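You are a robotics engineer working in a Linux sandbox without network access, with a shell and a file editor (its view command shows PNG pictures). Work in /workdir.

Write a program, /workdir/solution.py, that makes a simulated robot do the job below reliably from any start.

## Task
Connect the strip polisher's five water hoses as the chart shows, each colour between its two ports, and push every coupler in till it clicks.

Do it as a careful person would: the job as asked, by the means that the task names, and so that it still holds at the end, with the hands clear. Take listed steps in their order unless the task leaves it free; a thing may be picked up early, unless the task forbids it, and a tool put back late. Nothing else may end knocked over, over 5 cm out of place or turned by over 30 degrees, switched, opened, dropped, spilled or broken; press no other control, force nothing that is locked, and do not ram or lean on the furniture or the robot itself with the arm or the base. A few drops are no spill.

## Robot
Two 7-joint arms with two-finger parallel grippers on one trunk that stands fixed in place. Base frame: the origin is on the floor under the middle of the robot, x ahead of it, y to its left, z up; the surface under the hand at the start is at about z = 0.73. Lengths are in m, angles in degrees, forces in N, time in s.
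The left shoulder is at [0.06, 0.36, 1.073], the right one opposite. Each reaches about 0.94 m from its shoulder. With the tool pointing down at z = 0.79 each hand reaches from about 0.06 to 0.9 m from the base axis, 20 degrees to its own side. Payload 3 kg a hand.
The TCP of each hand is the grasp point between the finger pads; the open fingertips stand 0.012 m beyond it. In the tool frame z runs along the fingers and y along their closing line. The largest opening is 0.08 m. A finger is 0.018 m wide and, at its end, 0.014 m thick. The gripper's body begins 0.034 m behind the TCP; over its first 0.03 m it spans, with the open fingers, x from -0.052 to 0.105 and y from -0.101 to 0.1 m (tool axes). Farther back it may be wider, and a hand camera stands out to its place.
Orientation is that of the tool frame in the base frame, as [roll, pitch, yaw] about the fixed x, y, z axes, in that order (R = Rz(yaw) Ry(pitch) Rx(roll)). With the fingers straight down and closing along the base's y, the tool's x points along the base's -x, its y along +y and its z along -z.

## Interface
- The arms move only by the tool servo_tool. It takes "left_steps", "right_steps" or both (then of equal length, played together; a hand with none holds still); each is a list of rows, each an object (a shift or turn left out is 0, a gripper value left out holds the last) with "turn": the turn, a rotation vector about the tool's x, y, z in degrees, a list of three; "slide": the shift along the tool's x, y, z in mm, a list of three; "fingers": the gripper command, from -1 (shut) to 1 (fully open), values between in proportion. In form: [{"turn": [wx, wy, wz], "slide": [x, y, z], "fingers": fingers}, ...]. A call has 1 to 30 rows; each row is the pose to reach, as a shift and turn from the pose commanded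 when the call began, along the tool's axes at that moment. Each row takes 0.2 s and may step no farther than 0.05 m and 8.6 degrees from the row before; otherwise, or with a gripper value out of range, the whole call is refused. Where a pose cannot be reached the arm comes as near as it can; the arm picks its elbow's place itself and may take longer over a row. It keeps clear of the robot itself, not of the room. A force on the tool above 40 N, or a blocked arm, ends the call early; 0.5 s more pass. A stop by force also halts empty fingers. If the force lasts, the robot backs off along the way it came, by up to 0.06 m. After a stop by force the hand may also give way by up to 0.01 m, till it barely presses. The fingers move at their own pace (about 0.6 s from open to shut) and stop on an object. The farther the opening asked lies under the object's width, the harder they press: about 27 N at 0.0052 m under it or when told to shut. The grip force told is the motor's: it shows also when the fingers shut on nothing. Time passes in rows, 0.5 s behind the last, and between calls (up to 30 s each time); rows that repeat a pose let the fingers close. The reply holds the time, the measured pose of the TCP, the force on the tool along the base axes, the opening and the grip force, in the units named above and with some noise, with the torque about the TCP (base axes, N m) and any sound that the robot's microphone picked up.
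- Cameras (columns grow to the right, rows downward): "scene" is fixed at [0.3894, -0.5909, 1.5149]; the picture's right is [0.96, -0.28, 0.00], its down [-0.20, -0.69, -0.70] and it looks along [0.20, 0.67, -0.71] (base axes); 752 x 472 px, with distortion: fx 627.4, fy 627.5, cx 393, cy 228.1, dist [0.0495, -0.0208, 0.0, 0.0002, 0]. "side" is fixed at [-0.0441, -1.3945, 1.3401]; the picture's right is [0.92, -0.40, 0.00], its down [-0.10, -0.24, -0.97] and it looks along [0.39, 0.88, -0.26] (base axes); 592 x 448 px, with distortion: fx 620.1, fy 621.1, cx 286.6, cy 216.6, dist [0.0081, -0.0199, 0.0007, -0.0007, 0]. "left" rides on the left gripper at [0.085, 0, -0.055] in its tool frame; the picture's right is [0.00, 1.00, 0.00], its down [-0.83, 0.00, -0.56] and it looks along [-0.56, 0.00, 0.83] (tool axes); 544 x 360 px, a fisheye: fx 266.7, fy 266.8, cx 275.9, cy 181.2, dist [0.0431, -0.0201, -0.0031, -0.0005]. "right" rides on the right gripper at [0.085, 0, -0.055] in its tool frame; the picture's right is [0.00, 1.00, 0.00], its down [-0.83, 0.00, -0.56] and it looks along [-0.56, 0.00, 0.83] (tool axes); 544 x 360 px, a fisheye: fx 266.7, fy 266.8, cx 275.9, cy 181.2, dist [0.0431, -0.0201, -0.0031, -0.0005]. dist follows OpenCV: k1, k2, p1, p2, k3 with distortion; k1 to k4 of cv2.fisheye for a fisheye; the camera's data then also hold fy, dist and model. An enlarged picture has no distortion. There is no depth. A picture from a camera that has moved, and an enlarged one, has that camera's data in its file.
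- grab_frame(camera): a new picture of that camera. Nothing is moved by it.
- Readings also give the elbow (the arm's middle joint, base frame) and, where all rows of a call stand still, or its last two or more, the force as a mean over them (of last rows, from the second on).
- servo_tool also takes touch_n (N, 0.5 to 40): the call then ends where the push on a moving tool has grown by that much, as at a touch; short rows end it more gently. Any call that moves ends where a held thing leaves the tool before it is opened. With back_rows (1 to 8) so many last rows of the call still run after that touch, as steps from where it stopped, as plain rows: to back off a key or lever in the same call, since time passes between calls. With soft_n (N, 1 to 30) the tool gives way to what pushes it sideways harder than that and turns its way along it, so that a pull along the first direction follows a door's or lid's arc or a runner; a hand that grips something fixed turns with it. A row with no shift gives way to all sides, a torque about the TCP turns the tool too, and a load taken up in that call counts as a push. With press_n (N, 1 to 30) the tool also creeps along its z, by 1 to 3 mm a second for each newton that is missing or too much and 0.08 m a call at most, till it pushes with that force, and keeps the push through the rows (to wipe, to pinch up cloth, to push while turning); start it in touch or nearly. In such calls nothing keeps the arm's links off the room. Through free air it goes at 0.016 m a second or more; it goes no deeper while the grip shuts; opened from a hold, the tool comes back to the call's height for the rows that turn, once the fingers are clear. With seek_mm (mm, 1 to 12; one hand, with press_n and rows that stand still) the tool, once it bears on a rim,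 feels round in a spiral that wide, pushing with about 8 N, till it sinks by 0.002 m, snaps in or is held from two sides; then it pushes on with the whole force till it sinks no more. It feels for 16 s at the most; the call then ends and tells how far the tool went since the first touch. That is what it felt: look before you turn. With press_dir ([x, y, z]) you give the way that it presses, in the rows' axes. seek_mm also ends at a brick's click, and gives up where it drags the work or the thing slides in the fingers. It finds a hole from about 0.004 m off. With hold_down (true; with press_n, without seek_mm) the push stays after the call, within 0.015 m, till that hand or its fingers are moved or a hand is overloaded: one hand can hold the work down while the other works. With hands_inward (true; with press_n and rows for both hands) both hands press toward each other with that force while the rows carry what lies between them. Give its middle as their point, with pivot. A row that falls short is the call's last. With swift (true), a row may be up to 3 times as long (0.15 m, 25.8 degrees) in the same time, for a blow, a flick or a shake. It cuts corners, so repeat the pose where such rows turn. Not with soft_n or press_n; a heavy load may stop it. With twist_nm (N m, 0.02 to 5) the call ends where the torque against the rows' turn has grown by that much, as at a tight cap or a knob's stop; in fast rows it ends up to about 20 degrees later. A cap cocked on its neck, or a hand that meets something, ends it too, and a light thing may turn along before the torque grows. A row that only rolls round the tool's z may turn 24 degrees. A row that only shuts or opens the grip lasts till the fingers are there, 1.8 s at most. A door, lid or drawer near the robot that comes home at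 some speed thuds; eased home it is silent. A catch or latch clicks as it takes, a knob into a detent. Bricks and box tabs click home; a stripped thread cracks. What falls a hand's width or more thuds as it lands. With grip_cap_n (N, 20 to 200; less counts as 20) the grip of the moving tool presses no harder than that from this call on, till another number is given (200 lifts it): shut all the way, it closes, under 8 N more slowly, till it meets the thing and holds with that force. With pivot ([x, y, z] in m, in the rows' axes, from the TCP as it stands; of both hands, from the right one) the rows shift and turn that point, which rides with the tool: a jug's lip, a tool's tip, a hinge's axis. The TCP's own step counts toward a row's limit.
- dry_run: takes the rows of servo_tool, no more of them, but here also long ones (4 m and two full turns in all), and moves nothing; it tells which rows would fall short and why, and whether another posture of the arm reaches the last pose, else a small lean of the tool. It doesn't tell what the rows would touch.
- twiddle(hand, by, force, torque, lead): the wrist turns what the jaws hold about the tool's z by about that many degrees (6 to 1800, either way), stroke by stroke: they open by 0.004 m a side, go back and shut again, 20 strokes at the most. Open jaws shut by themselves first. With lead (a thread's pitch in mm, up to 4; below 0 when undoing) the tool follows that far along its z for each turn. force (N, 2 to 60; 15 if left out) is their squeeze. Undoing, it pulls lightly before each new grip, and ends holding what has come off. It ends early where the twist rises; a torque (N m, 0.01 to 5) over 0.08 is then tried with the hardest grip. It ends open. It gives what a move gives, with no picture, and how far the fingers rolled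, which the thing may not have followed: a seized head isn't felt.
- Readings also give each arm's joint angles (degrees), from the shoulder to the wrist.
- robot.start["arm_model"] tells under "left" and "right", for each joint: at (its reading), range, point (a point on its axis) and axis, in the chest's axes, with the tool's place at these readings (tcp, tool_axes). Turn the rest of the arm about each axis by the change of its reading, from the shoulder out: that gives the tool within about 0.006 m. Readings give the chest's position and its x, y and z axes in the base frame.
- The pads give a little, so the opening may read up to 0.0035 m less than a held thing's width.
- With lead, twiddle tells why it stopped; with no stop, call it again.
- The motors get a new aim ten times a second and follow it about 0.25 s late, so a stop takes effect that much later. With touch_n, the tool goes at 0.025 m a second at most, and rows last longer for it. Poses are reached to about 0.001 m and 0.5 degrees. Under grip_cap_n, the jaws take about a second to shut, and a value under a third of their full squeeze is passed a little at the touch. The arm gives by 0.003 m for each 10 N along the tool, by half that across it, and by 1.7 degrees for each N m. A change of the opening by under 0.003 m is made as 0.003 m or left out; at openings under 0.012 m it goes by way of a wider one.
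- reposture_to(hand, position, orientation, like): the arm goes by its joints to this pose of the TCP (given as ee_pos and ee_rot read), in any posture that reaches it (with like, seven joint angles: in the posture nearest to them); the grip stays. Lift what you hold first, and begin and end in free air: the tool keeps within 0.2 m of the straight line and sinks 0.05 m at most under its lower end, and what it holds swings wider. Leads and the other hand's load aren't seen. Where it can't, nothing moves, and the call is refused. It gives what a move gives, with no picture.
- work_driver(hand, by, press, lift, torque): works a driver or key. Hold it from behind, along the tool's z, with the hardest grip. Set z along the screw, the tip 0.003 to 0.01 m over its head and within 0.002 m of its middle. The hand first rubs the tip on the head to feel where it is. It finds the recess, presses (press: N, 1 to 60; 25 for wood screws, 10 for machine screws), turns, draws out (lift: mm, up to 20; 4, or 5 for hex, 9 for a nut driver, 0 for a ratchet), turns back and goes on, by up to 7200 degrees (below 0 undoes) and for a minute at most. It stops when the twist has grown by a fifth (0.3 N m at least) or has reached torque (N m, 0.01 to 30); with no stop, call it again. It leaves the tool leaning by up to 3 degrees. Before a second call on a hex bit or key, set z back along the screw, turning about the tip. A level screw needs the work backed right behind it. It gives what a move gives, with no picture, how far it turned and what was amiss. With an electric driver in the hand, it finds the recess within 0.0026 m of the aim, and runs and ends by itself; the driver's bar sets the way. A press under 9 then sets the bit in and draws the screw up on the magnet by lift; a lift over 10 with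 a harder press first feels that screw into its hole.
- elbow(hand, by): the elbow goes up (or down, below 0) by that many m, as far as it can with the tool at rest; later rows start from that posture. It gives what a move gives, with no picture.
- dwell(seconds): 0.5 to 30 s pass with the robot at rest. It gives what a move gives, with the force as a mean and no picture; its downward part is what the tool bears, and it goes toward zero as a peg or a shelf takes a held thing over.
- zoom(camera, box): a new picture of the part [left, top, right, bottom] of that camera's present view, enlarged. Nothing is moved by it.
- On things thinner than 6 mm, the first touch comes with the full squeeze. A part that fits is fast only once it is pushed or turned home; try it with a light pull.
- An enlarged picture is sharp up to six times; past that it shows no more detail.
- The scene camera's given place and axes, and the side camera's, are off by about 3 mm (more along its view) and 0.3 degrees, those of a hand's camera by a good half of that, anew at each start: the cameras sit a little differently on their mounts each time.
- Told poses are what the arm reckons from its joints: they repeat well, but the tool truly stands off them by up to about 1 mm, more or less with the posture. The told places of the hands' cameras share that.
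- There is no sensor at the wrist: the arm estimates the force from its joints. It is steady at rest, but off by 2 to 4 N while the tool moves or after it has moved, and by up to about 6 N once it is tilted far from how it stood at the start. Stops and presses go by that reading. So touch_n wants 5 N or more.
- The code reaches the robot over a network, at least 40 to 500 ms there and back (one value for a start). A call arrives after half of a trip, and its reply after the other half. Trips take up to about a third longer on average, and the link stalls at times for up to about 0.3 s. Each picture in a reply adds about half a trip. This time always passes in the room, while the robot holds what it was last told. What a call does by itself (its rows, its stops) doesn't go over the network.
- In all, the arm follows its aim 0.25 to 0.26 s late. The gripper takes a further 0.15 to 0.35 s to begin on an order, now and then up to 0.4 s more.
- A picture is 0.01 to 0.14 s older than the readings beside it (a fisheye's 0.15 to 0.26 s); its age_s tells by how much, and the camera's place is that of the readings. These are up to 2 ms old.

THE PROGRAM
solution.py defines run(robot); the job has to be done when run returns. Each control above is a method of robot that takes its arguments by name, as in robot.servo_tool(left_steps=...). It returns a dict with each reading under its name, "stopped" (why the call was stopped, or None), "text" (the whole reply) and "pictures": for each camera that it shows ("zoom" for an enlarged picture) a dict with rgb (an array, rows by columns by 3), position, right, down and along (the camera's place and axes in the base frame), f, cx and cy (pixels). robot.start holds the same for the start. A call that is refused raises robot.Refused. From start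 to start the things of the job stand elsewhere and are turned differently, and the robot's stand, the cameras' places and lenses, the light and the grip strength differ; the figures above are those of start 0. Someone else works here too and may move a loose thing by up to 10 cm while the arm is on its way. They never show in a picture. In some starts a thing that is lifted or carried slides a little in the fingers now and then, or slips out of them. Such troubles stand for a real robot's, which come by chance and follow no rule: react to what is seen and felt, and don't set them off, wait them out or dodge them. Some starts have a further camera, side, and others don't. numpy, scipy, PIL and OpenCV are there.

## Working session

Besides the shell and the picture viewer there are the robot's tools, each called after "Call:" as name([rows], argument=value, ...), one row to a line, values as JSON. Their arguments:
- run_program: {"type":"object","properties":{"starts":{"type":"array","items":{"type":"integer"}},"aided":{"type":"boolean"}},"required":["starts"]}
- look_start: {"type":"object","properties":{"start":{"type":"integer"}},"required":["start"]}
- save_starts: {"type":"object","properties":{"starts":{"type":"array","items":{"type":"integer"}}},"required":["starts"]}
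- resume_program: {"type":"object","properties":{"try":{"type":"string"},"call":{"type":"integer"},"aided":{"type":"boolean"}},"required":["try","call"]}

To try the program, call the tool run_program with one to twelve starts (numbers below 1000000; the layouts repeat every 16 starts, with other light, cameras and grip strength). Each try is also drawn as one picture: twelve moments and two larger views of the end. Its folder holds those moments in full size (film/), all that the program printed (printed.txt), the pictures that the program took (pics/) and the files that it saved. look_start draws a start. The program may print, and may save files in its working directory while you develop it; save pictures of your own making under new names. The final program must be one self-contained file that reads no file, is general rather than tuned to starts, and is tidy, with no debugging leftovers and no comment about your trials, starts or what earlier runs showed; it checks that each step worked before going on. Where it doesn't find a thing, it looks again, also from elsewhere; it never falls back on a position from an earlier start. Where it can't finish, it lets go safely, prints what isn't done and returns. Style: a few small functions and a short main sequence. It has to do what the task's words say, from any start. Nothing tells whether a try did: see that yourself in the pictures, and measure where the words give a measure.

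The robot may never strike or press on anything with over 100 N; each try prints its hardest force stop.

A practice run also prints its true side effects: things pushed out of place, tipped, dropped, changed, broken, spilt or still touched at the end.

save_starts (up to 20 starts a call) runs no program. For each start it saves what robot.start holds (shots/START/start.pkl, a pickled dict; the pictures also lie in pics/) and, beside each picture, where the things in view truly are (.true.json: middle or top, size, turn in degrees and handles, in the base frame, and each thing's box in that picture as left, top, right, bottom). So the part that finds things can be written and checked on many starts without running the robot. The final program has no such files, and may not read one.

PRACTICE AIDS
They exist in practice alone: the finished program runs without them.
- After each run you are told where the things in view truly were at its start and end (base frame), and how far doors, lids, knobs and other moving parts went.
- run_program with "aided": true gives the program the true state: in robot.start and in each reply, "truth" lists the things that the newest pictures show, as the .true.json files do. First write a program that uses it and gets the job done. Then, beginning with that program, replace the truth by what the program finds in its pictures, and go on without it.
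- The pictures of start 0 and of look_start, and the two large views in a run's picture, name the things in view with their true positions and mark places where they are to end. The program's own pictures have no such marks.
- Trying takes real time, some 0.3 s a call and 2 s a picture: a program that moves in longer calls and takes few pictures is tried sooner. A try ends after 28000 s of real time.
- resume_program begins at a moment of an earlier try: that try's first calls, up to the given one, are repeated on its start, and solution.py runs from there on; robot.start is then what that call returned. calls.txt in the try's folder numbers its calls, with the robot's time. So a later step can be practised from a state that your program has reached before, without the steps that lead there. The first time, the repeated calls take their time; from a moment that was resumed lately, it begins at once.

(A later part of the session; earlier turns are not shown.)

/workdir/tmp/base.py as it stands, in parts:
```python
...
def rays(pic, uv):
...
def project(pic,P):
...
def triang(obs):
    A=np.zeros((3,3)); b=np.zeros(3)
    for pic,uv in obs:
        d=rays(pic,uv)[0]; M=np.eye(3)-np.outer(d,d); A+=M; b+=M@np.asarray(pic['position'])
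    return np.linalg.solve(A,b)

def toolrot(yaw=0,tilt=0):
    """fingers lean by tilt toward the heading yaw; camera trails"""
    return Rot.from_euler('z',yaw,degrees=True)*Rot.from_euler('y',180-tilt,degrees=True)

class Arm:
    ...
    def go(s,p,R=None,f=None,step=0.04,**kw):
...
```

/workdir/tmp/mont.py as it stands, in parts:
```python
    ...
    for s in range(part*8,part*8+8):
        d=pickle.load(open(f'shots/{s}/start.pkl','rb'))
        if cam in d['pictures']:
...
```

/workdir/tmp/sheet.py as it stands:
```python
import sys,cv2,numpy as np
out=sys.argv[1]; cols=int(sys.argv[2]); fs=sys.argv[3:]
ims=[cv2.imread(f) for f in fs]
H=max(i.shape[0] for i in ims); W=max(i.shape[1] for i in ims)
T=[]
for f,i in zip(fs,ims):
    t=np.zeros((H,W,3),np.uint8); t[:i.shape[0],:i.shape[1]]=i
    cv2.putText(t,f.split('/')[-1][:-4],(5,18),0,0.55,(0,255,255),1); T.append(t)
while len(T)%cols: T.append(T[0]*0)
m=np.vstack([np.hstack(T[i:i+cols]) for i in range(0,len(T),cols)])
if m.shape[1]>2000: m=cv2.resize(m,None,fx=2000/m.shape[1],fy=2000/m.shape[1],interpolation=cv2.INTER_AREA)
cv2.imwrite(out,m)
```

View /workdir/tmp/a.png

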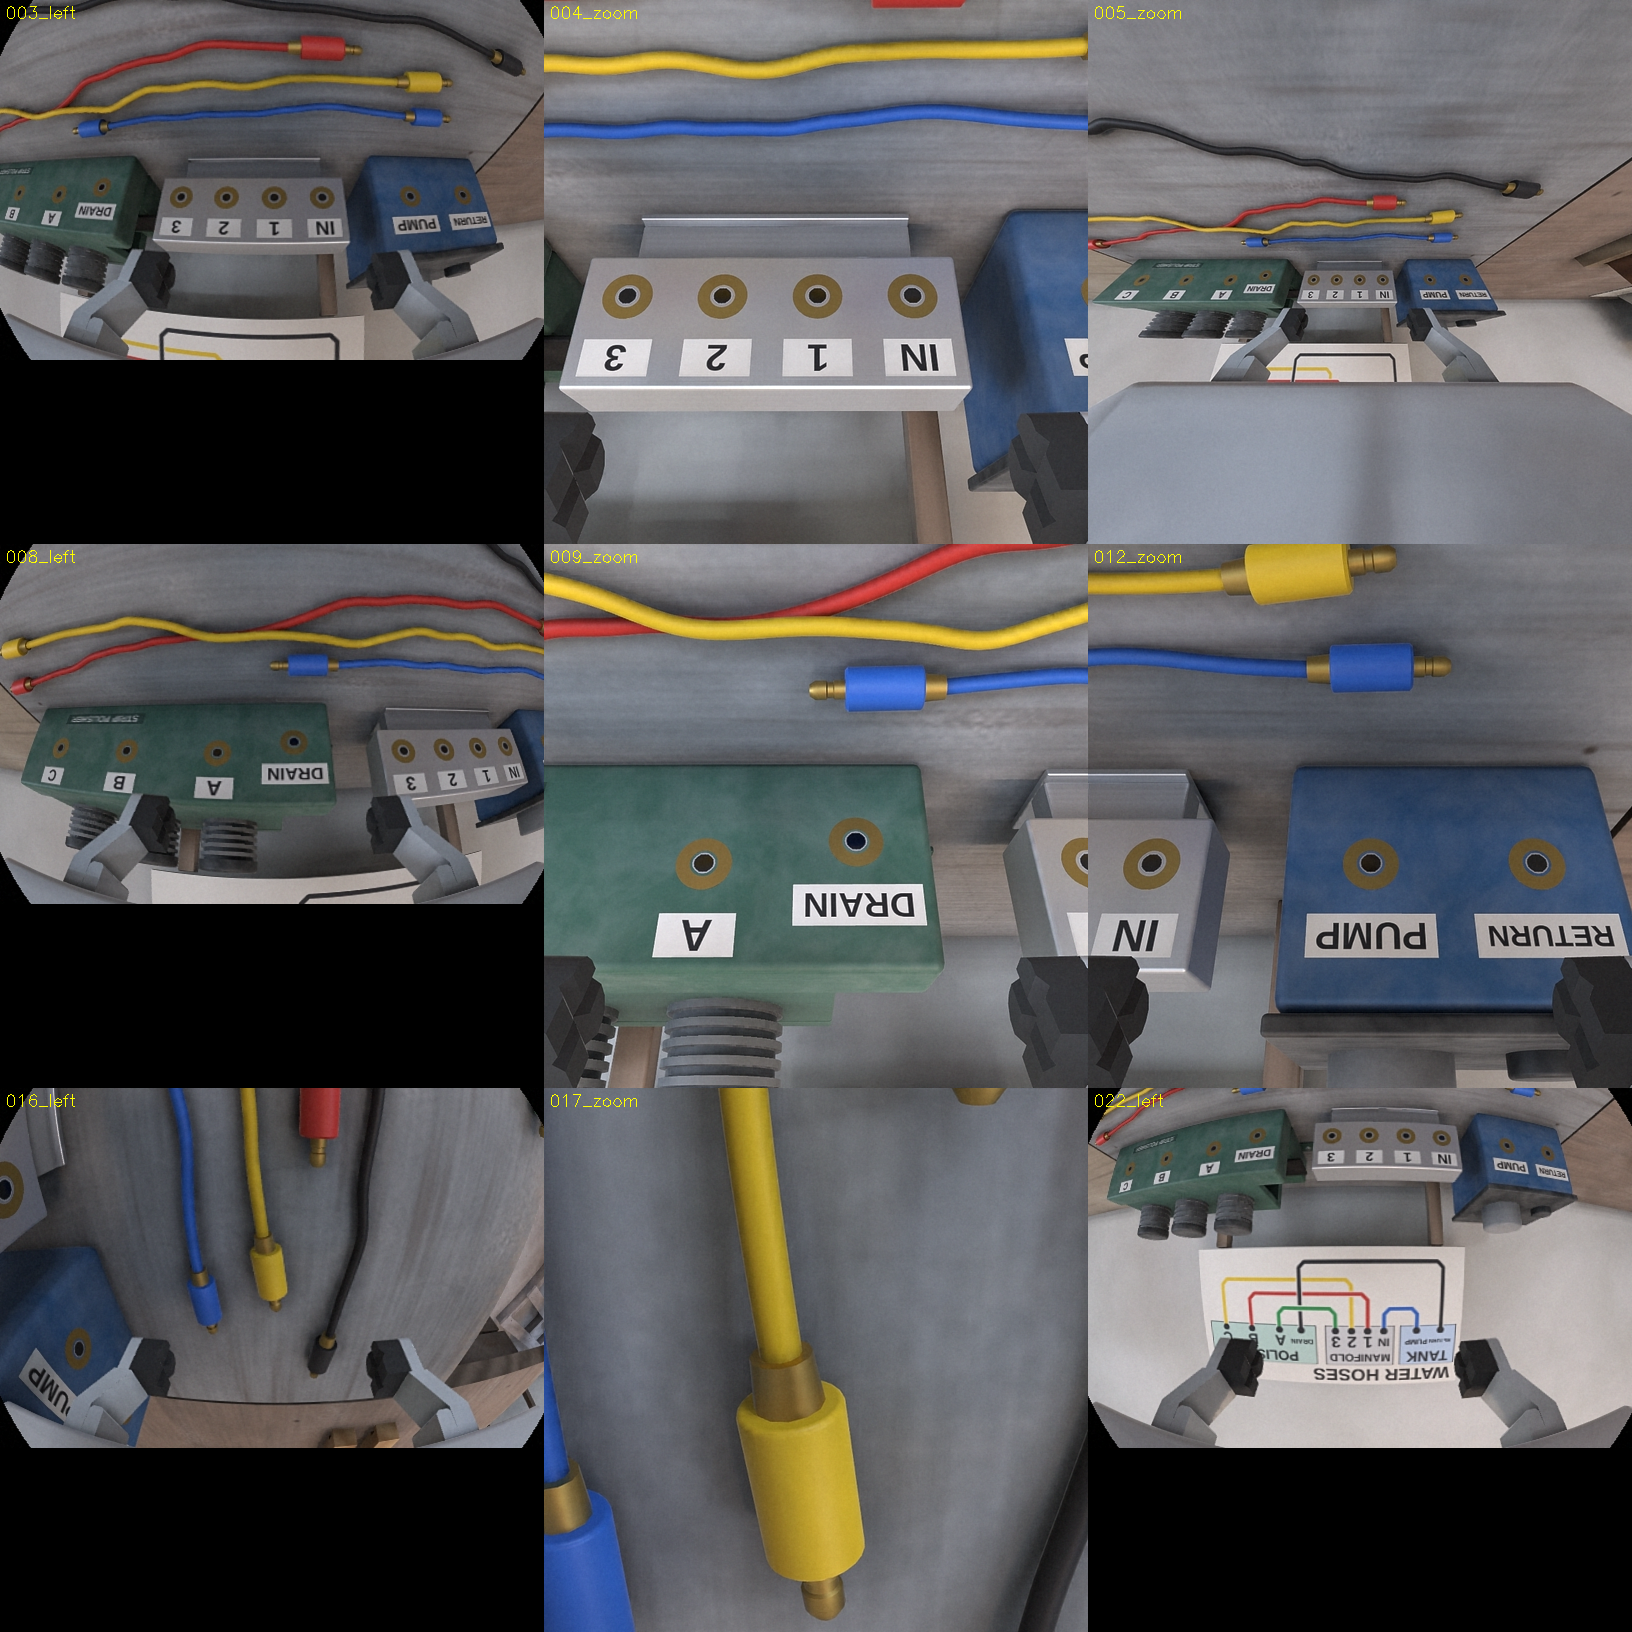

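View /workdir/tmp/b.png

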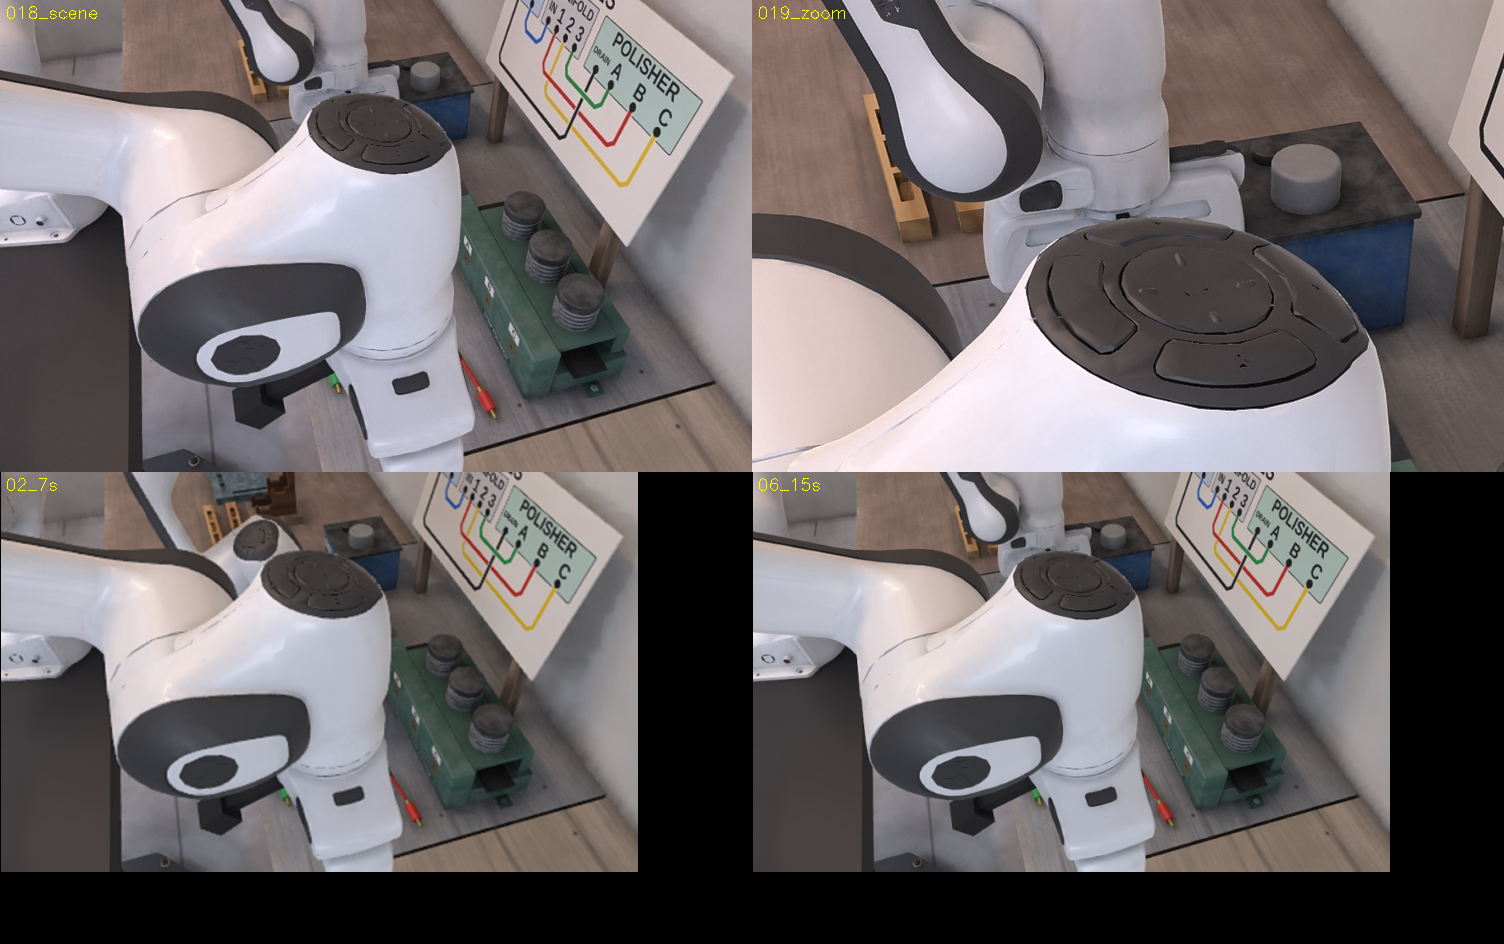

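```bash
cd /workdir; cat > tmp/t1.py <<'E'
import sys; sys.path.insert(0,'tmp')
from base import *
np.set_printoptions(precision=4,suppress=True)
log=pickle.load(open('runs/002_start0/log.pkl','rb'))
P=[list(r['pictures'].values())[0] for n,r in log if r['pictures']]
l3,z4,z5,l8,z9,l11,z12,l16,z17,s18,z19,l22=P
print('IN',triang([(z4,(912-544,296)),(z12,(1151-1088,862-544))]))
print('3',triang([(z4,(627-544,296)),(l8,(403,750-544))]))
print('2',triang([(z4,(722-544,296)),(l8,(444,749-544))]))
print('1',triang([(z4,(817-544,296)),(l8,(478,747-544))]))
print('PUMP',triang([(l3,(409,196)),(z12,(1370-1088,863-544))]))
print('RET',triang([(l3,(463,195)),(z12,(1536-1088,863-544))]))
print('DRAIN',triang([(l3,(101,187)),(z9,(856-544,840-544))]))
print('A',triang([(l3,(59,194)),(z9,(704-544,862-544))]))
def onx(p,uv,x):
    d=rays(p,uv)[0]; o=p['position']; return o+d*(x-o[0])/d[0]
def onz(p,uv,z):
    d=rays(p,uv)[0]; o=p['position']; return o+d*(z-o[2])/d[2]
print('pol base',onz(z9,(100,221),.73),onz(z9,(370,221),.73))
print('tank base',onz(z12,(215,223),.73),onz(z12,(490,223),.73))
xm=triang([(z4,(912-544,296)),(z12,(1151-1088,862-544))])[0]
for uv in [(44,258),(410,258),(16,387),(427,387),(83,274),(83,318),(58,296),(108,296),(75,296),(92,296)]: print('man',onx(z4,uv,xm))
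xt=triang([(l3,(409,196)),(z12,(1370-1088,863-544))])[0]
for uv in [(215,223),(200,465),(500,465),(282,319),(254,319),(310,319),(272,319),(292,319)]: print('tank',onx(z12,uv,xt))
print('lid',triang([(z12,(174,471)),(l3,(345,275))]))
for dx in (0,.003,.005): print(onx(z12,(174,471),xt-dx),onx(z12,(174,490),xt-dx))
xp=triang([(l3,(59,194)),(z9,(704-544,862-544))])[0]
for uv in [(100,221),(100,420),(395,420)]: print('pol',onx(z9,uv,xp))
for uv in [(126,750-544),(60,748-544)]: print('BC',onx(l8,uv,xp))
print('coupler',[onz(z9,uv,.738) for uv in [(265,145),(302,145),(381,145),(403,142),(340,123),(340,167),(280,136),(280,154)]])
E
python3 tmp/t1.py
```

```text
IN [0.6757 0.2932 0.7826]
3 [0.6784 0.1606 0.7805]
2 [0.6779 0.2051 0.7809]
1 [0.6774 0.2495 0.781 ]
PUMP [0.6803 0.3827 0.7799]
RET [0.6775 0.451  0.7814]
DRAIN [0.6738 0.0653 0.7729]
A [0.6746 0.003  0.7825]
pol base [ 0.6802 -0.032   0.73  ] [0.6802 0.0945 0.73  ]
tank base [0.6826 0.3515 0.73  ] [0.6824 0.4807 0.73  ]
man [0.6757 0.1392 0.7624]
man [0.6757 0.3153 0.7624]
man [0.6757 0.1418 0.8258]
man [0.6757 0.314  0.8257]
man [0.6757 0.1597 0.7713]
man [0.6757 0.1639 0.7941]
man [0.6757 0.1503 0.7829]
man [0.6757 0.1734 0.7829]
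man [0.6757 0.1582 0.7829]
man [0.6757 0.166  0.7829]
tank [0.6803 0.3518 0.7316]
tank [0.6803 0.3528 0.8381]
tank [0.6803 0.4611 0.8379]
tank [0.6803 0.3827 0.7804]
tank [0.6803 0.371  0.7804]
tank [0.6803 0.3944 0.7804]
tank [0.6803 0.3785 0.7804]
tank [0.6803 0.3869 0.7804]
lid [0.7639 0.3288 0.8321]
[0.6803 0.3436 0.8402] [0.6803 0.3443 0.8465]
[0.6773 0.3442 0.8407] [0.6773 0.3448 0.8469]
[0.6753 0.3445 0.841 ] [0.6753 0.3452 0.8471]
pol [ 0.6746 -0.0297  0.734 ]
pol [ 0.6746 -0.0144  0.8235]
pol [0.6746 0.0939 0.8235]
BC [ 0.6746 -0.0836  0.7818]
BC [ 0.6746 -0.168   0.7829]
coupler [array([0.6215, 0.0462, 0.738 ]), array([0.6215, 0.0596, 0.738 ]), array([0.6215, 0.0884, 0.738 ]), array([0.62  , 0.0961, 0.738 ]), array([0.6107, 0.0723, 0.738 ]), array([0.6334, 0.0748, 0.738 ]), array([0.617 , 0.0516, 0.738 ]), array([0.6263, 0.0517, 0.738 ])]
```

```bash
cd /workdir; cat tmp/base.py > solution.py; cat >> solution.py <<'E'

def run(robot):
    L=Arm(robot,'left'); Rr=Arm(robot,'right')
    log=[]
    def keep(name,r):
        log.append((name,r)); print(name, list(r['pictures']), r['text'])
    side=robot.start['pictures']['side']
    P=np.array([0.45,-0.2,1.0])
    v=P-side['position']; az=np.degrees(np.arctan2(v[1],v[0]))
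    for yaw in (az-90,az):
        keep('r',Rr.go(P,toolrot(yaw,0),f=-0.55))
        c=project(side,P+[0,0,0.07])
        keep('z',robot.zoom(camera='side',box=[int(c[0]-70),int(c[1]-70),int(c[0]+70),int(c[1]+70)]))
    Rr.go(P,toolrot(0,0))
    keep('r',Rr.go([0.5,-0.12,1.05],toolrot(0,0)))
    keep('l',L.go([0.5,0.2,1.05],toolrot(-90,50)))
    keep('g',robot.grab_frame(camera='left'))
    keep('z',robot.zoom(camera='left',box=[190,120,370,290]))
    keep('l',L.go([0.5,0.2,0.88],toolrot(-90,70)))
    keep('z',robot.zoom(camera='left',box=[190,120,370,290]))
    keep('r',Rr.go([0.5,-0.12,1.05],toolrot(-90,0)))
    keep('z',robot.zoom(camera='left',box=[190,120,370,290]))
    pickle.dump(log,open('log.pkl','wb'))
E
```

```text
(no output)
```

Call:
run_program(starts=[0])

```text
start 0: the program ran to its end; ended at 18 s after 13 calls; force stops 0; side effects: none; picture: runs/003_start0/film.png
truly, at the start (base frame, m): blue hose middle [0.618, 0.231, 0.734]; blue coupler middle [0.613, 0.388, 0.738], turned -5.0 degrees; blue coupler middle [0.623, 0.074, 0.738], turned -4.0 degrees; yellow hose middle [0.587, 0.096, 0.735]; yellow coupler middle [0.574, 0.368, 0.738], turned 7.0 degrees; yellow coupler middle [0.577, -0.176, 0.738], turned 19.0 degrees; red hose middle [0.587, 0.036, 0.734]; red coupler middle [0.554, 0.286, 0.738], turned 0.0 degrees; red coupler middle [0.627, -0.213, 0.738], turned 6.0 degrees; black hose middle [0.509, 0.159, 0.734]; black coupler middle [0.539, 0.44, 0.738], turned -7.0 degrees; black coupler middle [0.479, -0.123, 0.738], turned -8.0 degrees; green hose middle [0.428, 0.065, 0.734]; green coupler middle [0.42, 0.247, 0.738], turned -2.0 degrees; green coupler middle [0.438, -0.117, 0.738], turned -3.0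 degrees
truly, at the end (base frame, m): blue hose middle [0.618, 0.231, 0.734]; blue coupler middle [0.613, 0.388, 0.738], turned -5.0 degrees; blue coupler middle [0.623, 0.074, 0.738], turned -4.0 degrees; yellow hose middle [0.587, 0.096, 0.735]; yellow coupler middle [0.574, 0.368, 0.738], turned 7.0 degrees; yellow coupler middle [0.577, -0.176, 0.738], turned 19.0 degrees; red hose middle [0.587, 0.036, 0.734]; red coupler middle [0.554, 0.286, 0.738], turned 0.0 degrees; red coupler middle [0.627, -0.213, 0.738], turned 6.0 degrees; black hose middle [0.509, 0.159, 0.734]; black coupler middle [0.539, 0.44, 0.738], turned -7.0 degrees; black coupler middle [0.479, -0.123, 0.738], turned -8.0 degrees; green hose middle [0.428, 0.065, 0.734]; green coupler middle [0.42, 0.247, 0.738], turned -2.0 degrees; green coupler middle [0.438, -0.117, 0.738], turned -3.0 degrees
0.0001], [-0.0001, 1.0, 0.0001], [-0.0001, -0.0001, 1.0]]
l [] t: 12.2
left_ee_pos: [0.4997, 0.1995, 1.0508]
left_ee_rot: [179.9, 49.8, 89.8]
left_force: [0.2, 0.4, 0.4]
left_moment: [-0.05, 0.01, -0.07]
left_opening: 0.0799
left_grasp_force: 0.0
left_joint angles: [46.6, -15.7, -39.6, 142.4, 50.8, 54.9, -115.1]
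left_elbow: [0.0809, 0.4138, 1.394]
right_ee_pos: [0.4999, -0.12, 1.0499]
right_ee_rot: [180.0, 0.1, -180.0]
right_force: [-0.4, 0.7, 0.2]
right_moment: [-0.14, 0.04, -0.07]
right_opening: 0.0178
right_grasp_force: 0.1
right_joint angles: [20.7, -6.6, 7.7, 129.5, 1.1, 57.0, 27.8]
right_elbow: [0.098, -0.3341, 1.3959]
left joints allow a turn about the tool's z of: [170.0, -230.0]
chest position: [-0.0002, -0.0002, 1.073]
chest axes: [[1.0, 0.0, 0.0001], [0.0, 1.0, 0.0], [-0.0001, 0.0, 1.0]]
g ['left'] taken
z ['zoom'] 2.77 times; it has an f, cx and cy of its own
l [] t: 14.2
left_ee_pos: [0.4998, 0.2003, 0.8797]
left_ee_rot: [179.1, 70.1, 89.6]
left_force: [1.7, 0.5, -3.6]
left_moment: [-0.4, -0.01, -0.17]
left_opening: 0.0799
left_grasp_force: 0.1
left_joint angles: [41.8, 25.0, -43.6, 138.6, 90.1, 86.8, -157.1]
left_elbow: [0.2381, 0.2769, 1.3339]
right_ee_pos: [0.4997, -0.1198, 1.05]
right_ee_rot: [180.0, 0.1, -180.0]
right_force: [-1.2, 0.5, 0.1]
right_moment: [-0.03, -0.04, -0.06]
right_opening: 0.0178
right_grasp_force: 0.0
right_joint angles: [20.7, -6.6, 7.7, 129.5, 1.1, 57.0, 27.8]
right_elbow: [0.098, -0.3341, 1.3959]
left joints allow a turn about the tool's z of: [50.0, -270.0]
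chest position: [-0.0004, 0.0, 1.073]
chest axes: [[1.0, 0.0, 0.0003], [0.0, 1.0, -0.0002], [-0.0003, 0.0002, 1.0]]
z ['zoom'] 2.77 times; it has an f, cx and cy of its own
r [] t: 17.4
left_ee_pos: [0.5001, 0.2001, 0.8789]
left_ee_rot: [179.7, 70.0, 90.2]
left_force: [2.1, -0.4, -0.1]
left_moment: [-0.01, 0.02, -0.28]
left_opening: 0.0799
left_grasp_force: 0.1
left_joint angles: [41.8, 25.0, -43.5, 138.6, 90.1, 86.6, -156.9]
left_elbow: [0.2381, 0.2769, 1.3339]
right_ee_pos: [0.5001, -0.1203, 1.0498]
right_ee_rot: [-179.8, 0.0, 89.9]
right_force: [-0.1, 0.4, 0.6]
right_moment: [0.08, 0.0, -0.05]
right_opening: 0.0178
right_grasp_force: 0.0
right_joint angles: [15.5, -6.6, 12.8, 129.3, 1.9, 57.3, 117.3]
right_elbow: [0.0968, -0.331, 1.396]
right joints allow a turn about the tool's z of: [0.0, -330.0]
chest position: [-0.0001, -0.0002, 1.073]
chest axes: [[1.0, 0.0, 0.0], [0.0, 1.0, 0.0], [0.0, 0.0, 1.0]]
z ['zoom'] 2.77 times; it has an f, cx and cy of its own
```

```bash
cd /workdir; cat > tmp/t2.py <<'E'
import sys; sys.path.insert(0,'tmp')
from base import *
log=pickle.load(open('runs/003_start0/log.pkl','rb'))
ims=[];k=0
for n,r in log:
    if 'right_ee_pos' in r: p=np.array(r['right_ee_pos']); R=Rot.from_euler('xyz',r['right_ee_rot'],degrees=True)
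    if n=='z':
        pic=r['pictures']['zoom']; S=1.6
        im=cv2.resize(pic['rgb'][:,:,::-1],None,fx=S,fy=S,interpolation=cv2.INTER_CUBIC)
        v=R.inv().apply(p-pic['position']); ax=0 if abs(v[1])>abs(v[0]) else 1
        ov=im.copy()
        for a in np.arange(-.12,.121,.02):
            q=np.zeros((2,3)); q[:,ax]=a; q[:,2]=[-.16,.02]; u=((project(pic,p+R.apply(q))+.5)*S).astype(int); cv2.line(ov,tuple(u[0]),tuple(u[1]),(0,0,255) if abs(a)<1e-6 else (0,200,0),1); cv2.putText(ov,str(round(a*1000)),tuple(u[1]),0,.4,(0,0,255))
        for z in np.arange(-.16,.021,.02):
            q=np.zeros((2,3)); q[:,ax]=[-.12,.12]; q[:,2]=z; u=((project(pic,p+R.apply(q))+.5)*S).astype(int); cv2.line(ov,tuple(u[0]),tuple(u[1]),(0,0,255) if abs(z)<1e-6 else (0,200,0),1); cv2.putText(ov,str(round(z*1000)),tuple(u[1]),0,.4,(0,0,255))
        cv2.imwrite(f'tmp/h{k}.png',cv2.addWeighted(im,.5,ov,.5,0)); k+=1
E
python3 tmp/t2.py; python3 tmp/sheet.py tmp/a.png 2 tmp/h0.png tmp/h1.png tmp/h2.png tmp/h4.png
```

```text
(no output)
```

View /workdir/tmp/a.png

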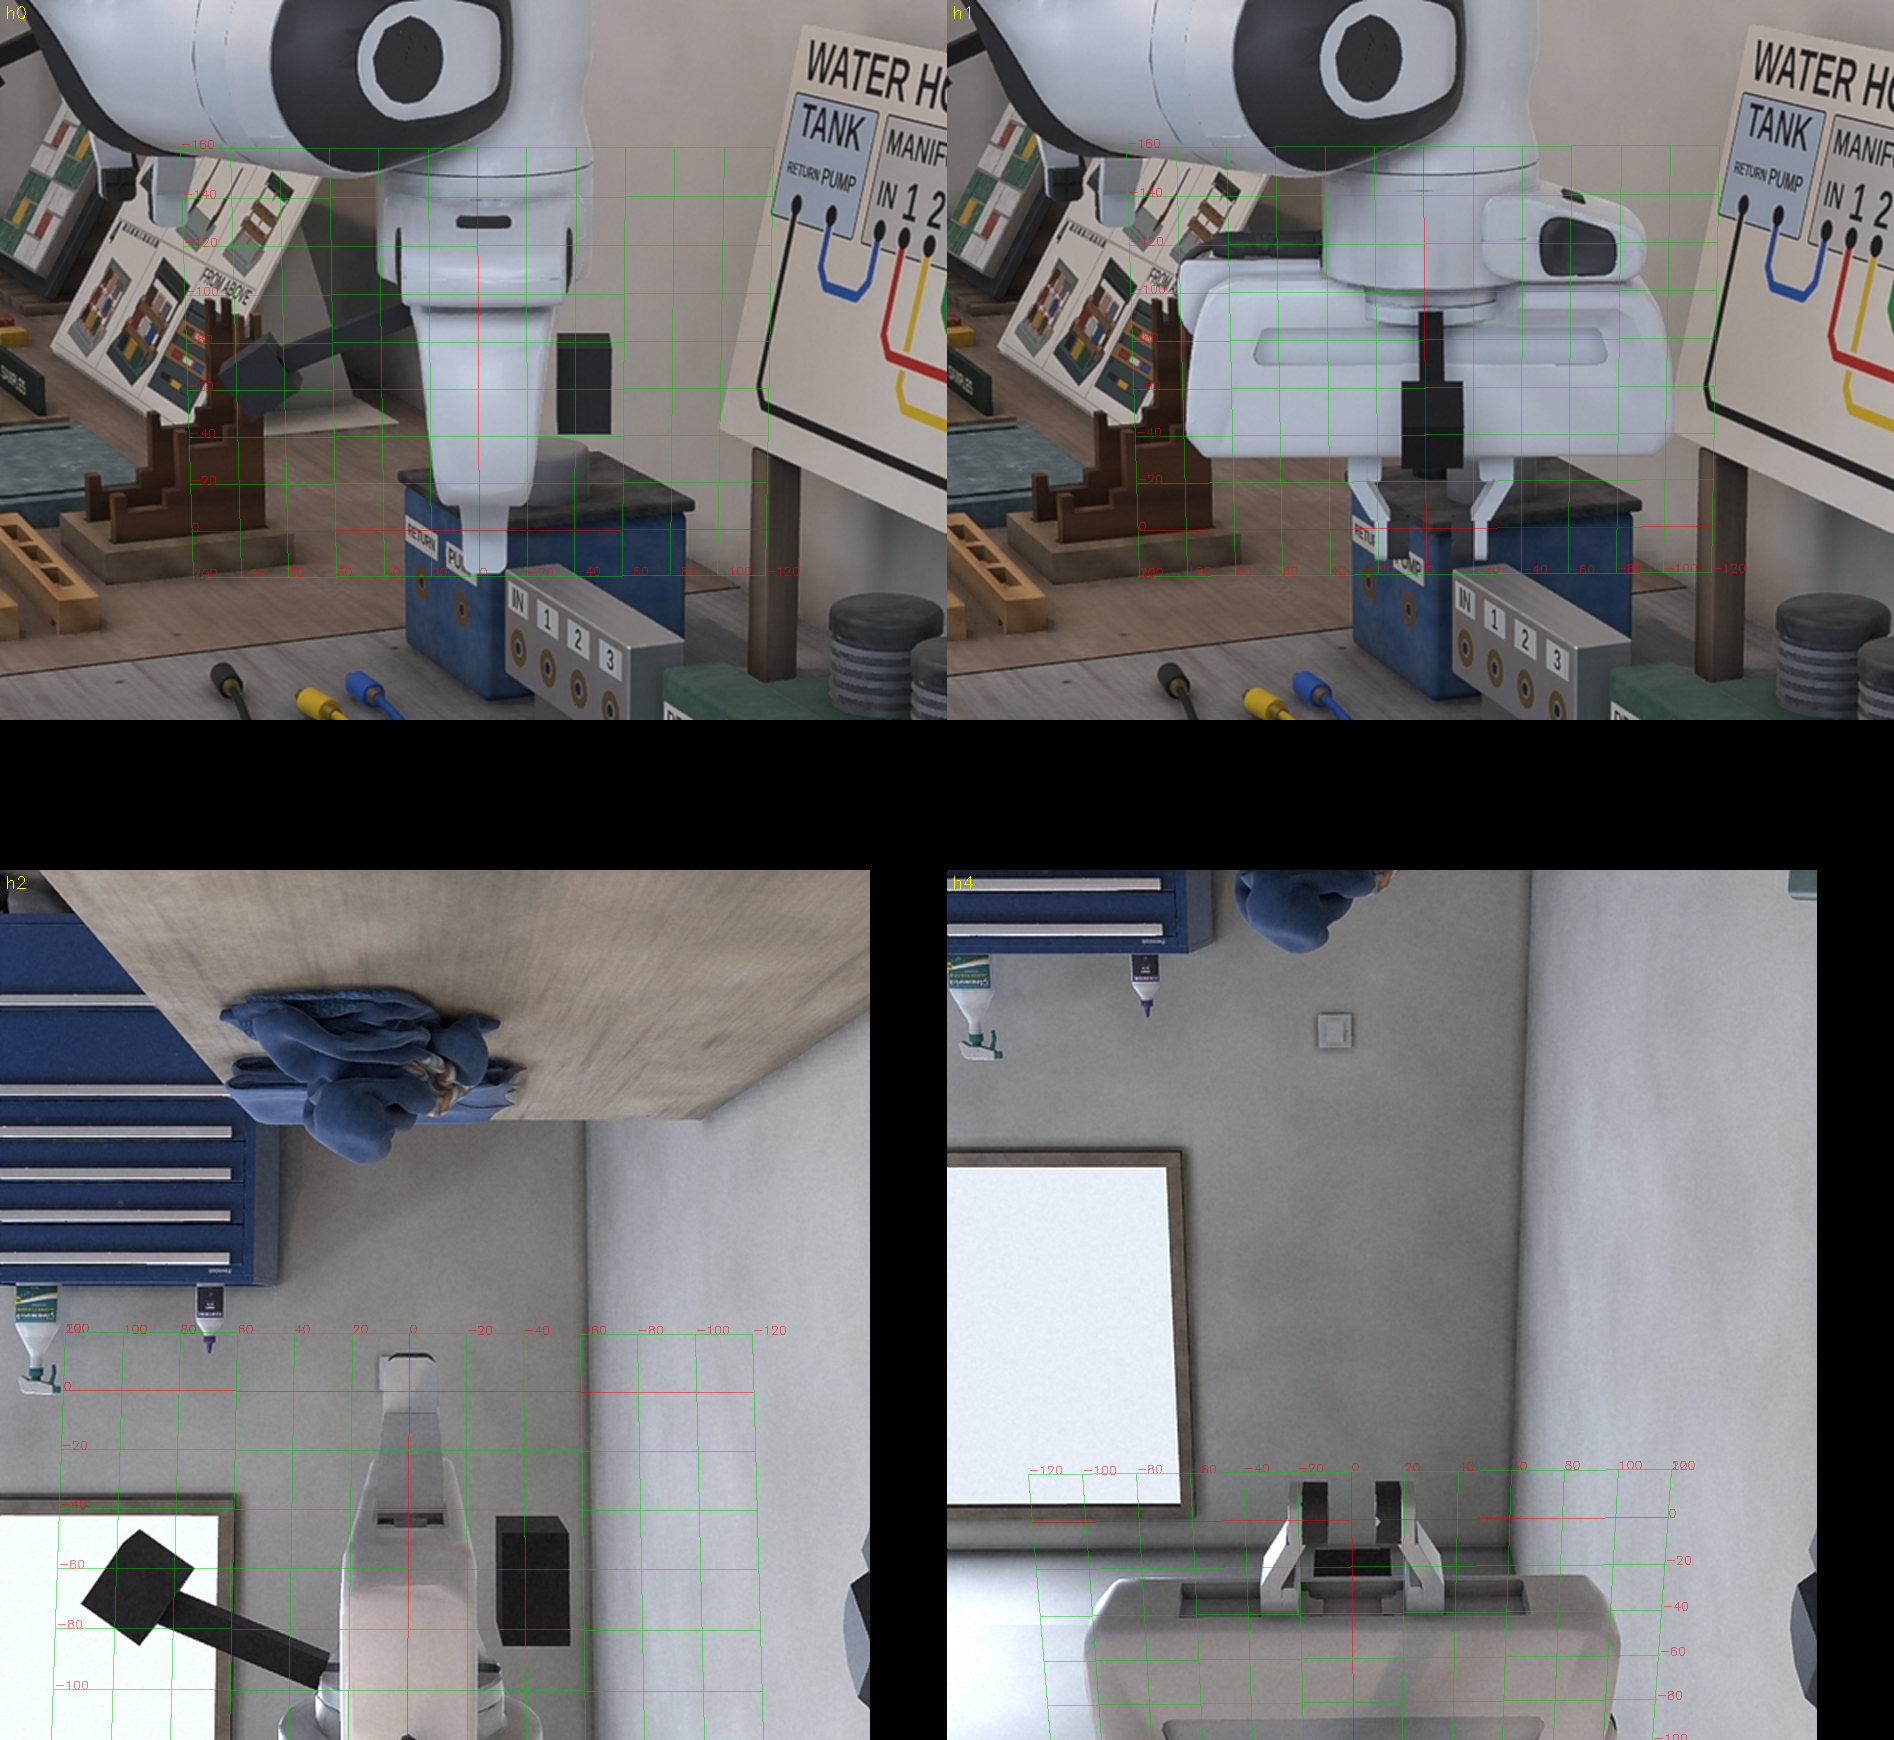

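```bash
cd /workdir; cat > tmp/t3.py <<'E'
import sys; sys.path.insert(0,'tmp')
from base import *
import json,glob
ims=[]
for s in range(16):
    th={}
    for f in glob.glob(f'shots/{s}/pics/*.true.json'):
        for t in json.load(open(f))['things']:
            if 'coupler' in t['name']: th[(t['name'],tuple(t['centre']))]=t
    print(s,' | '.join(f"{k[0][:3]} {t['centre'][0]:.3f} {t['centre'][1]:.3f} {t['centre'][2]:.3f} {t['yaw']:.0f} {t['tilt']}" for k,t in sorted(th.items(),key=lambda a:(a[0][0],-a[0][1][1]))))
    d=pickle.load(open(f'shots/{s}/start.pkl','rb')); pic=d['pictures']['left']
    X,Y=np.meshgrid(np.arange(.80,.33,-.0015),np.arange(.6,-.35,-.0015),indexing='ij')
    uv=project(pic,np.stack([X,Y,X*0+.732],-1)).astype(np.float32)
    im=cv2.remap(pic['rgb'][:,:,::-1],uv[...,0],uv[...,1],cv2.INTER_CUBIC)
    for x in (.7,.6,.5,.4): r=int((.8-x)/.0015); im[r,::4]=(0,255,255)
    for y in (.4,.2,0,-.2): c=int((.6-y)/.0015); im[::4,c]=(0,255,255)
    cv2.putText(im,str(s),(10,30),0,1,(0,0,255),2); ims.append(im)
ims+= [ims[0]*0]*2
cv2.imwrite('tmp/a.png',np.vstack([np.hstack(ims[i*3:i*3+3]) for i in range(6)]))
E
python3 tmp/t3.py
```

```text
0 bla 0.539 0.440 0.738 -7 90 | bla 0.479 -0.123 0.738 -8 90 | blu 0.613 0.388 0.738 -5 90 | blu 0.623 0.074 0.738 -4 90 | gre 0.420 0.247 0.738 -2 90 | gre 0.438 -0.117 0.738 -3 90 | red 0.554 0.286 0.738 0 90 | red 0.627 -0.213 0.738 6 90 | yel 0.574 0.368 0.738 7 90 | yel 0.577 -0.176 0.738 19 90
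1 bla 0.650 0.450 0.738 -3 90 | bla 0.547 -0.103 0.738 170 90 | blu 0.664 0.395 0.738 -5 90 | blu 0.653 0.081 0.738 -4 90 | gre 0.553 0.146 0.738 -6 90 | gre 0.522 -0.218 0.738 -8 90 | red 0.600 0.338 0.738 -7 90 | red 0.577 -0.166 0.738 -3 90 | yel 0.699 0.423 0.738 -13 90 | yel 0.643 -0.119 0.738 -12 90
2 bla 0.569 0.448 0.738 8 90 | bla 0.619 -0.114 0.738 -3 90 | blu 0.657 0.358 0.738 -7 90 | blu 0.656 0.043 0.738 -6 90 | gre 0.500 0.205 0.738 8 90 | gre 0.593 -0.148 0.738 15 90 | red 0.588 0.283 0.738 -4 90 | red 0.489 -0.211 0.738 -9 90 | yel 0.695 0.338 0.738 -8 90 | yel 0.654 -0.205 0.738 -12 90
3 bla 0.450 0.563 0.738 -3 90 | bla 0.475 -0.002 0.738 -2 90 | blu 0.618 0.390 0.738 -2 90 | blu 0.646 0.077 0.738 -1 90 | gre 0.423 0.291 0.738 2 90 | gre 0.468 -0.071 0.738 1 90 | red 0.528 0.482 0.738 -4 90 | red 0.522 -0.023 0.738 -3 90 | yel 0.569 0.472 0.738 -5 90 | yel 0.580 -0.073 0.738 -5 90
4 bla 0.478 0.341 0.738 -167 89 | bla 0.552 -0.219 0.738 6 90 | blu 0.639 0.375 0.738 -6 90 | blu 0.619 0.060 0.738 -3 90 | gre 0.416 0.180 0.738 -175 90 | gre 0.509 -0.168 0.738 27 90 | red 0.537 0.312 0.738 -6 90 | red 0.435 -0.182 0.738 0 90 | yel 0.599 0.400 0.738 -6 90 | yel 0.588 -0.145 0.738 -4 90
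5 bla 0.435 0.457 0.738 -1 90 | bla 0.503 -0.104 0.738 5 90 | blu 0.652 0.433 0.738 -7 90 | blu 0.653 0.118 0.738 -6 90 | gre 0.544 0.326 0.739 -129 87 | gre 0.420 -0.012 0.738 2 90 | red 0.520 0.487 0.738 -1 90 | red 0.537 -0.018 0.738 0 90 | yel 0.563 0.481 0.738 -5 90 | yel 0.576 -0.063 0.738 -4 90
6 bla 0.476 0.432 0.738 -3 90 | bla 0.505 -0.133 0.738 -2 90 | blu 0.619 0.349 0.738 -6 90 | blu 0.624 0.034 0.738 -5 90 | gre 0.444 0.338 0.738 -8 90 | gre 0.425 -0.026 0.738 -9 90 | red 0.528 0.390 0.738 -1 90 | red 0.542 -0.115 0.738 0 90 | yel 0.572 0.414 0.738 -2 90 | yel 0.616 -0.129 0.738 -1 90
7 bla 0.595 0.347 0.738 1 90 | bla 0.610 -0.218 0.738 12 90 | blu 0.753 0.397 0.738 -8 90 | blu 0.744 0.082 0.738 -8 90 | gre 0.547 0.386 0.738 17 90 | gre 0.588 0.026 0.739 -109 87 | red 0.637 0.308 0.738 3 90 | red 0.648 -0.197 0.738 6 90 | yel 0.713 0.434 0.738 -7 90 | yel 0.706 -0.111 0.738 -7 90
8 bla 0.426 0.362 0.738 -4 90 | bla 0.442 -0.203 0.738 -3 90 | blu 0.601 0.262 0.738 5 90 | blu 0.619 -0.052 0.738 0 90 | gre 0.460 0.263 0.738 -4 90 | gre 0.464 -0.102 0.738 -6 90 | red 0.530 0.324 0.738 -4 90 | red 0.518 -0.181 0.738 -3 90 | yel 0.587 0.351 0.738 -2 90 | yel 0.613 -0.194 0.738 -1 90
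9 bla 0.478 0.392 0.738 0 90 | bla 0.532 -0.170 0.738 1 90 | blu 0.714 0.315 0.738 169 90 | blu 0.647 0.007 0.738 -15 88 | gre 0.469 0.256 0.738 -1 90 | gre 0.495 -0.108 0.738 -2 90 | red 0.582 0.322 0.738 -1 90 | red 0.597 -0.183 0.738 0 90 | yel 0.692 0.391 0.738 -14 90 | yel 0.645 -0.149 0.738 -12 90
10 bla 0.544 0.397 0.738 -7 90 | bla 0.482 -0.165 0.738 -6 90 | blu 0.668 0.479 0.738 -1 90 | blu 0.699 0.165 0.738 -1 90 | gre 0.509 0.365 0.738 -6 90 | gre 0.469 0.003 0.738 -9 90 | red 0.577 0.468 0.738 -1 90 | red 0.592 -0.037 0.738 0 90 | yel 0.618 0.436 0.738 -2 90 | yel 0.664 -0.107 0.738 -1 90
11 bla 0.484 0.372 0.738 -10 90 | bla 0.428 -0.190 0.738 -9 90 | blu 0.623 0.278 0.738 -2 90 | blu 0.619 -0.036 0.738 -7 90 | gre 0.447 0.343 0.738 46 90 | gre 0.527 -0.005 0.738 -55 89 | red 0.567 0.415 0.738 -5 90 | red 0.546 -0.090 0.738 -4 90 | yel 0.653 0.355 0.738 -1 90 | yel 0.645 -0.190 0.738 -3 90
12 bla 0.583 0.506 0.738 3 90 | bla 0.694 -0.037 0.739 -60 87 | blu 0.670 0.416 0.738 -2 90 | blu 0.697 0.102 0.738 -1 90 | gre 0.475 0.349 0.738 -1 90 | gre 0.500 -0.015 0.738 -2 90 | red 0.595 0.332 0.738 -3 90 | red 0.578 -0.173 0.738 -3 90 | yel 0.631 0.432 0.738 2 90 | yel 0.640 -0.112 0.738 -3 90
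13 bla 0.552 0.469 0.738 -8 90 | bla 0.532 -0.096 0.738 -7 90 | blu 0.681 0.375 0.738 -1 90 | blu 0.707 0.061 0.738 8 90 | gre 0.489 0.266 0.738 -6 90 | gre 0.478 -0.099 0.738 -8 90 | red 0.594 0.363 0.738 5 90 | red 0.587 -0.138 0.738 -12 90 | yel 0.638 0.338 0.738 -3 90 | yel 0.649 -0.207 0.738 -1 90
14 bla 0.551 0.485 0.738 -7 90 | bla 0.539 -0.080 0.738 -6 90 | blu 0.673 0.423 0.738 -7 90 | blu 0.675 0.108 0.738 -6 90 | gre 0.509 0.277 0.738 -10 90 | gre 0.477 -0.087 0.738 -11 90 | red 0.573 0.394 0.738 -2 90 | red 0.583 -0.111 0.738 -1 90 | yel 0.616 0.343 0.738 -5 90 | yel 0.635 -0.202 0.738 -4 90
15 bla 0.719 0.528 0.738 160 90 | bla 0.613 -0.017 0.738 10 90 | blu 0.747 0.428 0.738 -4 90 | blu 0.755 0.114 0.738 1 90 | gre 0.608 0.250 0.738 159 90 | gre 0.599 -0.115 0.738 6 90 | red 0.617 0.496 0.738 10 90 | red 0.698 0.000 0.738 -1 90 | yel 0.663 0.431 0.739 -73 85 | yel 0.740 -0.107 0.738 4 90
```

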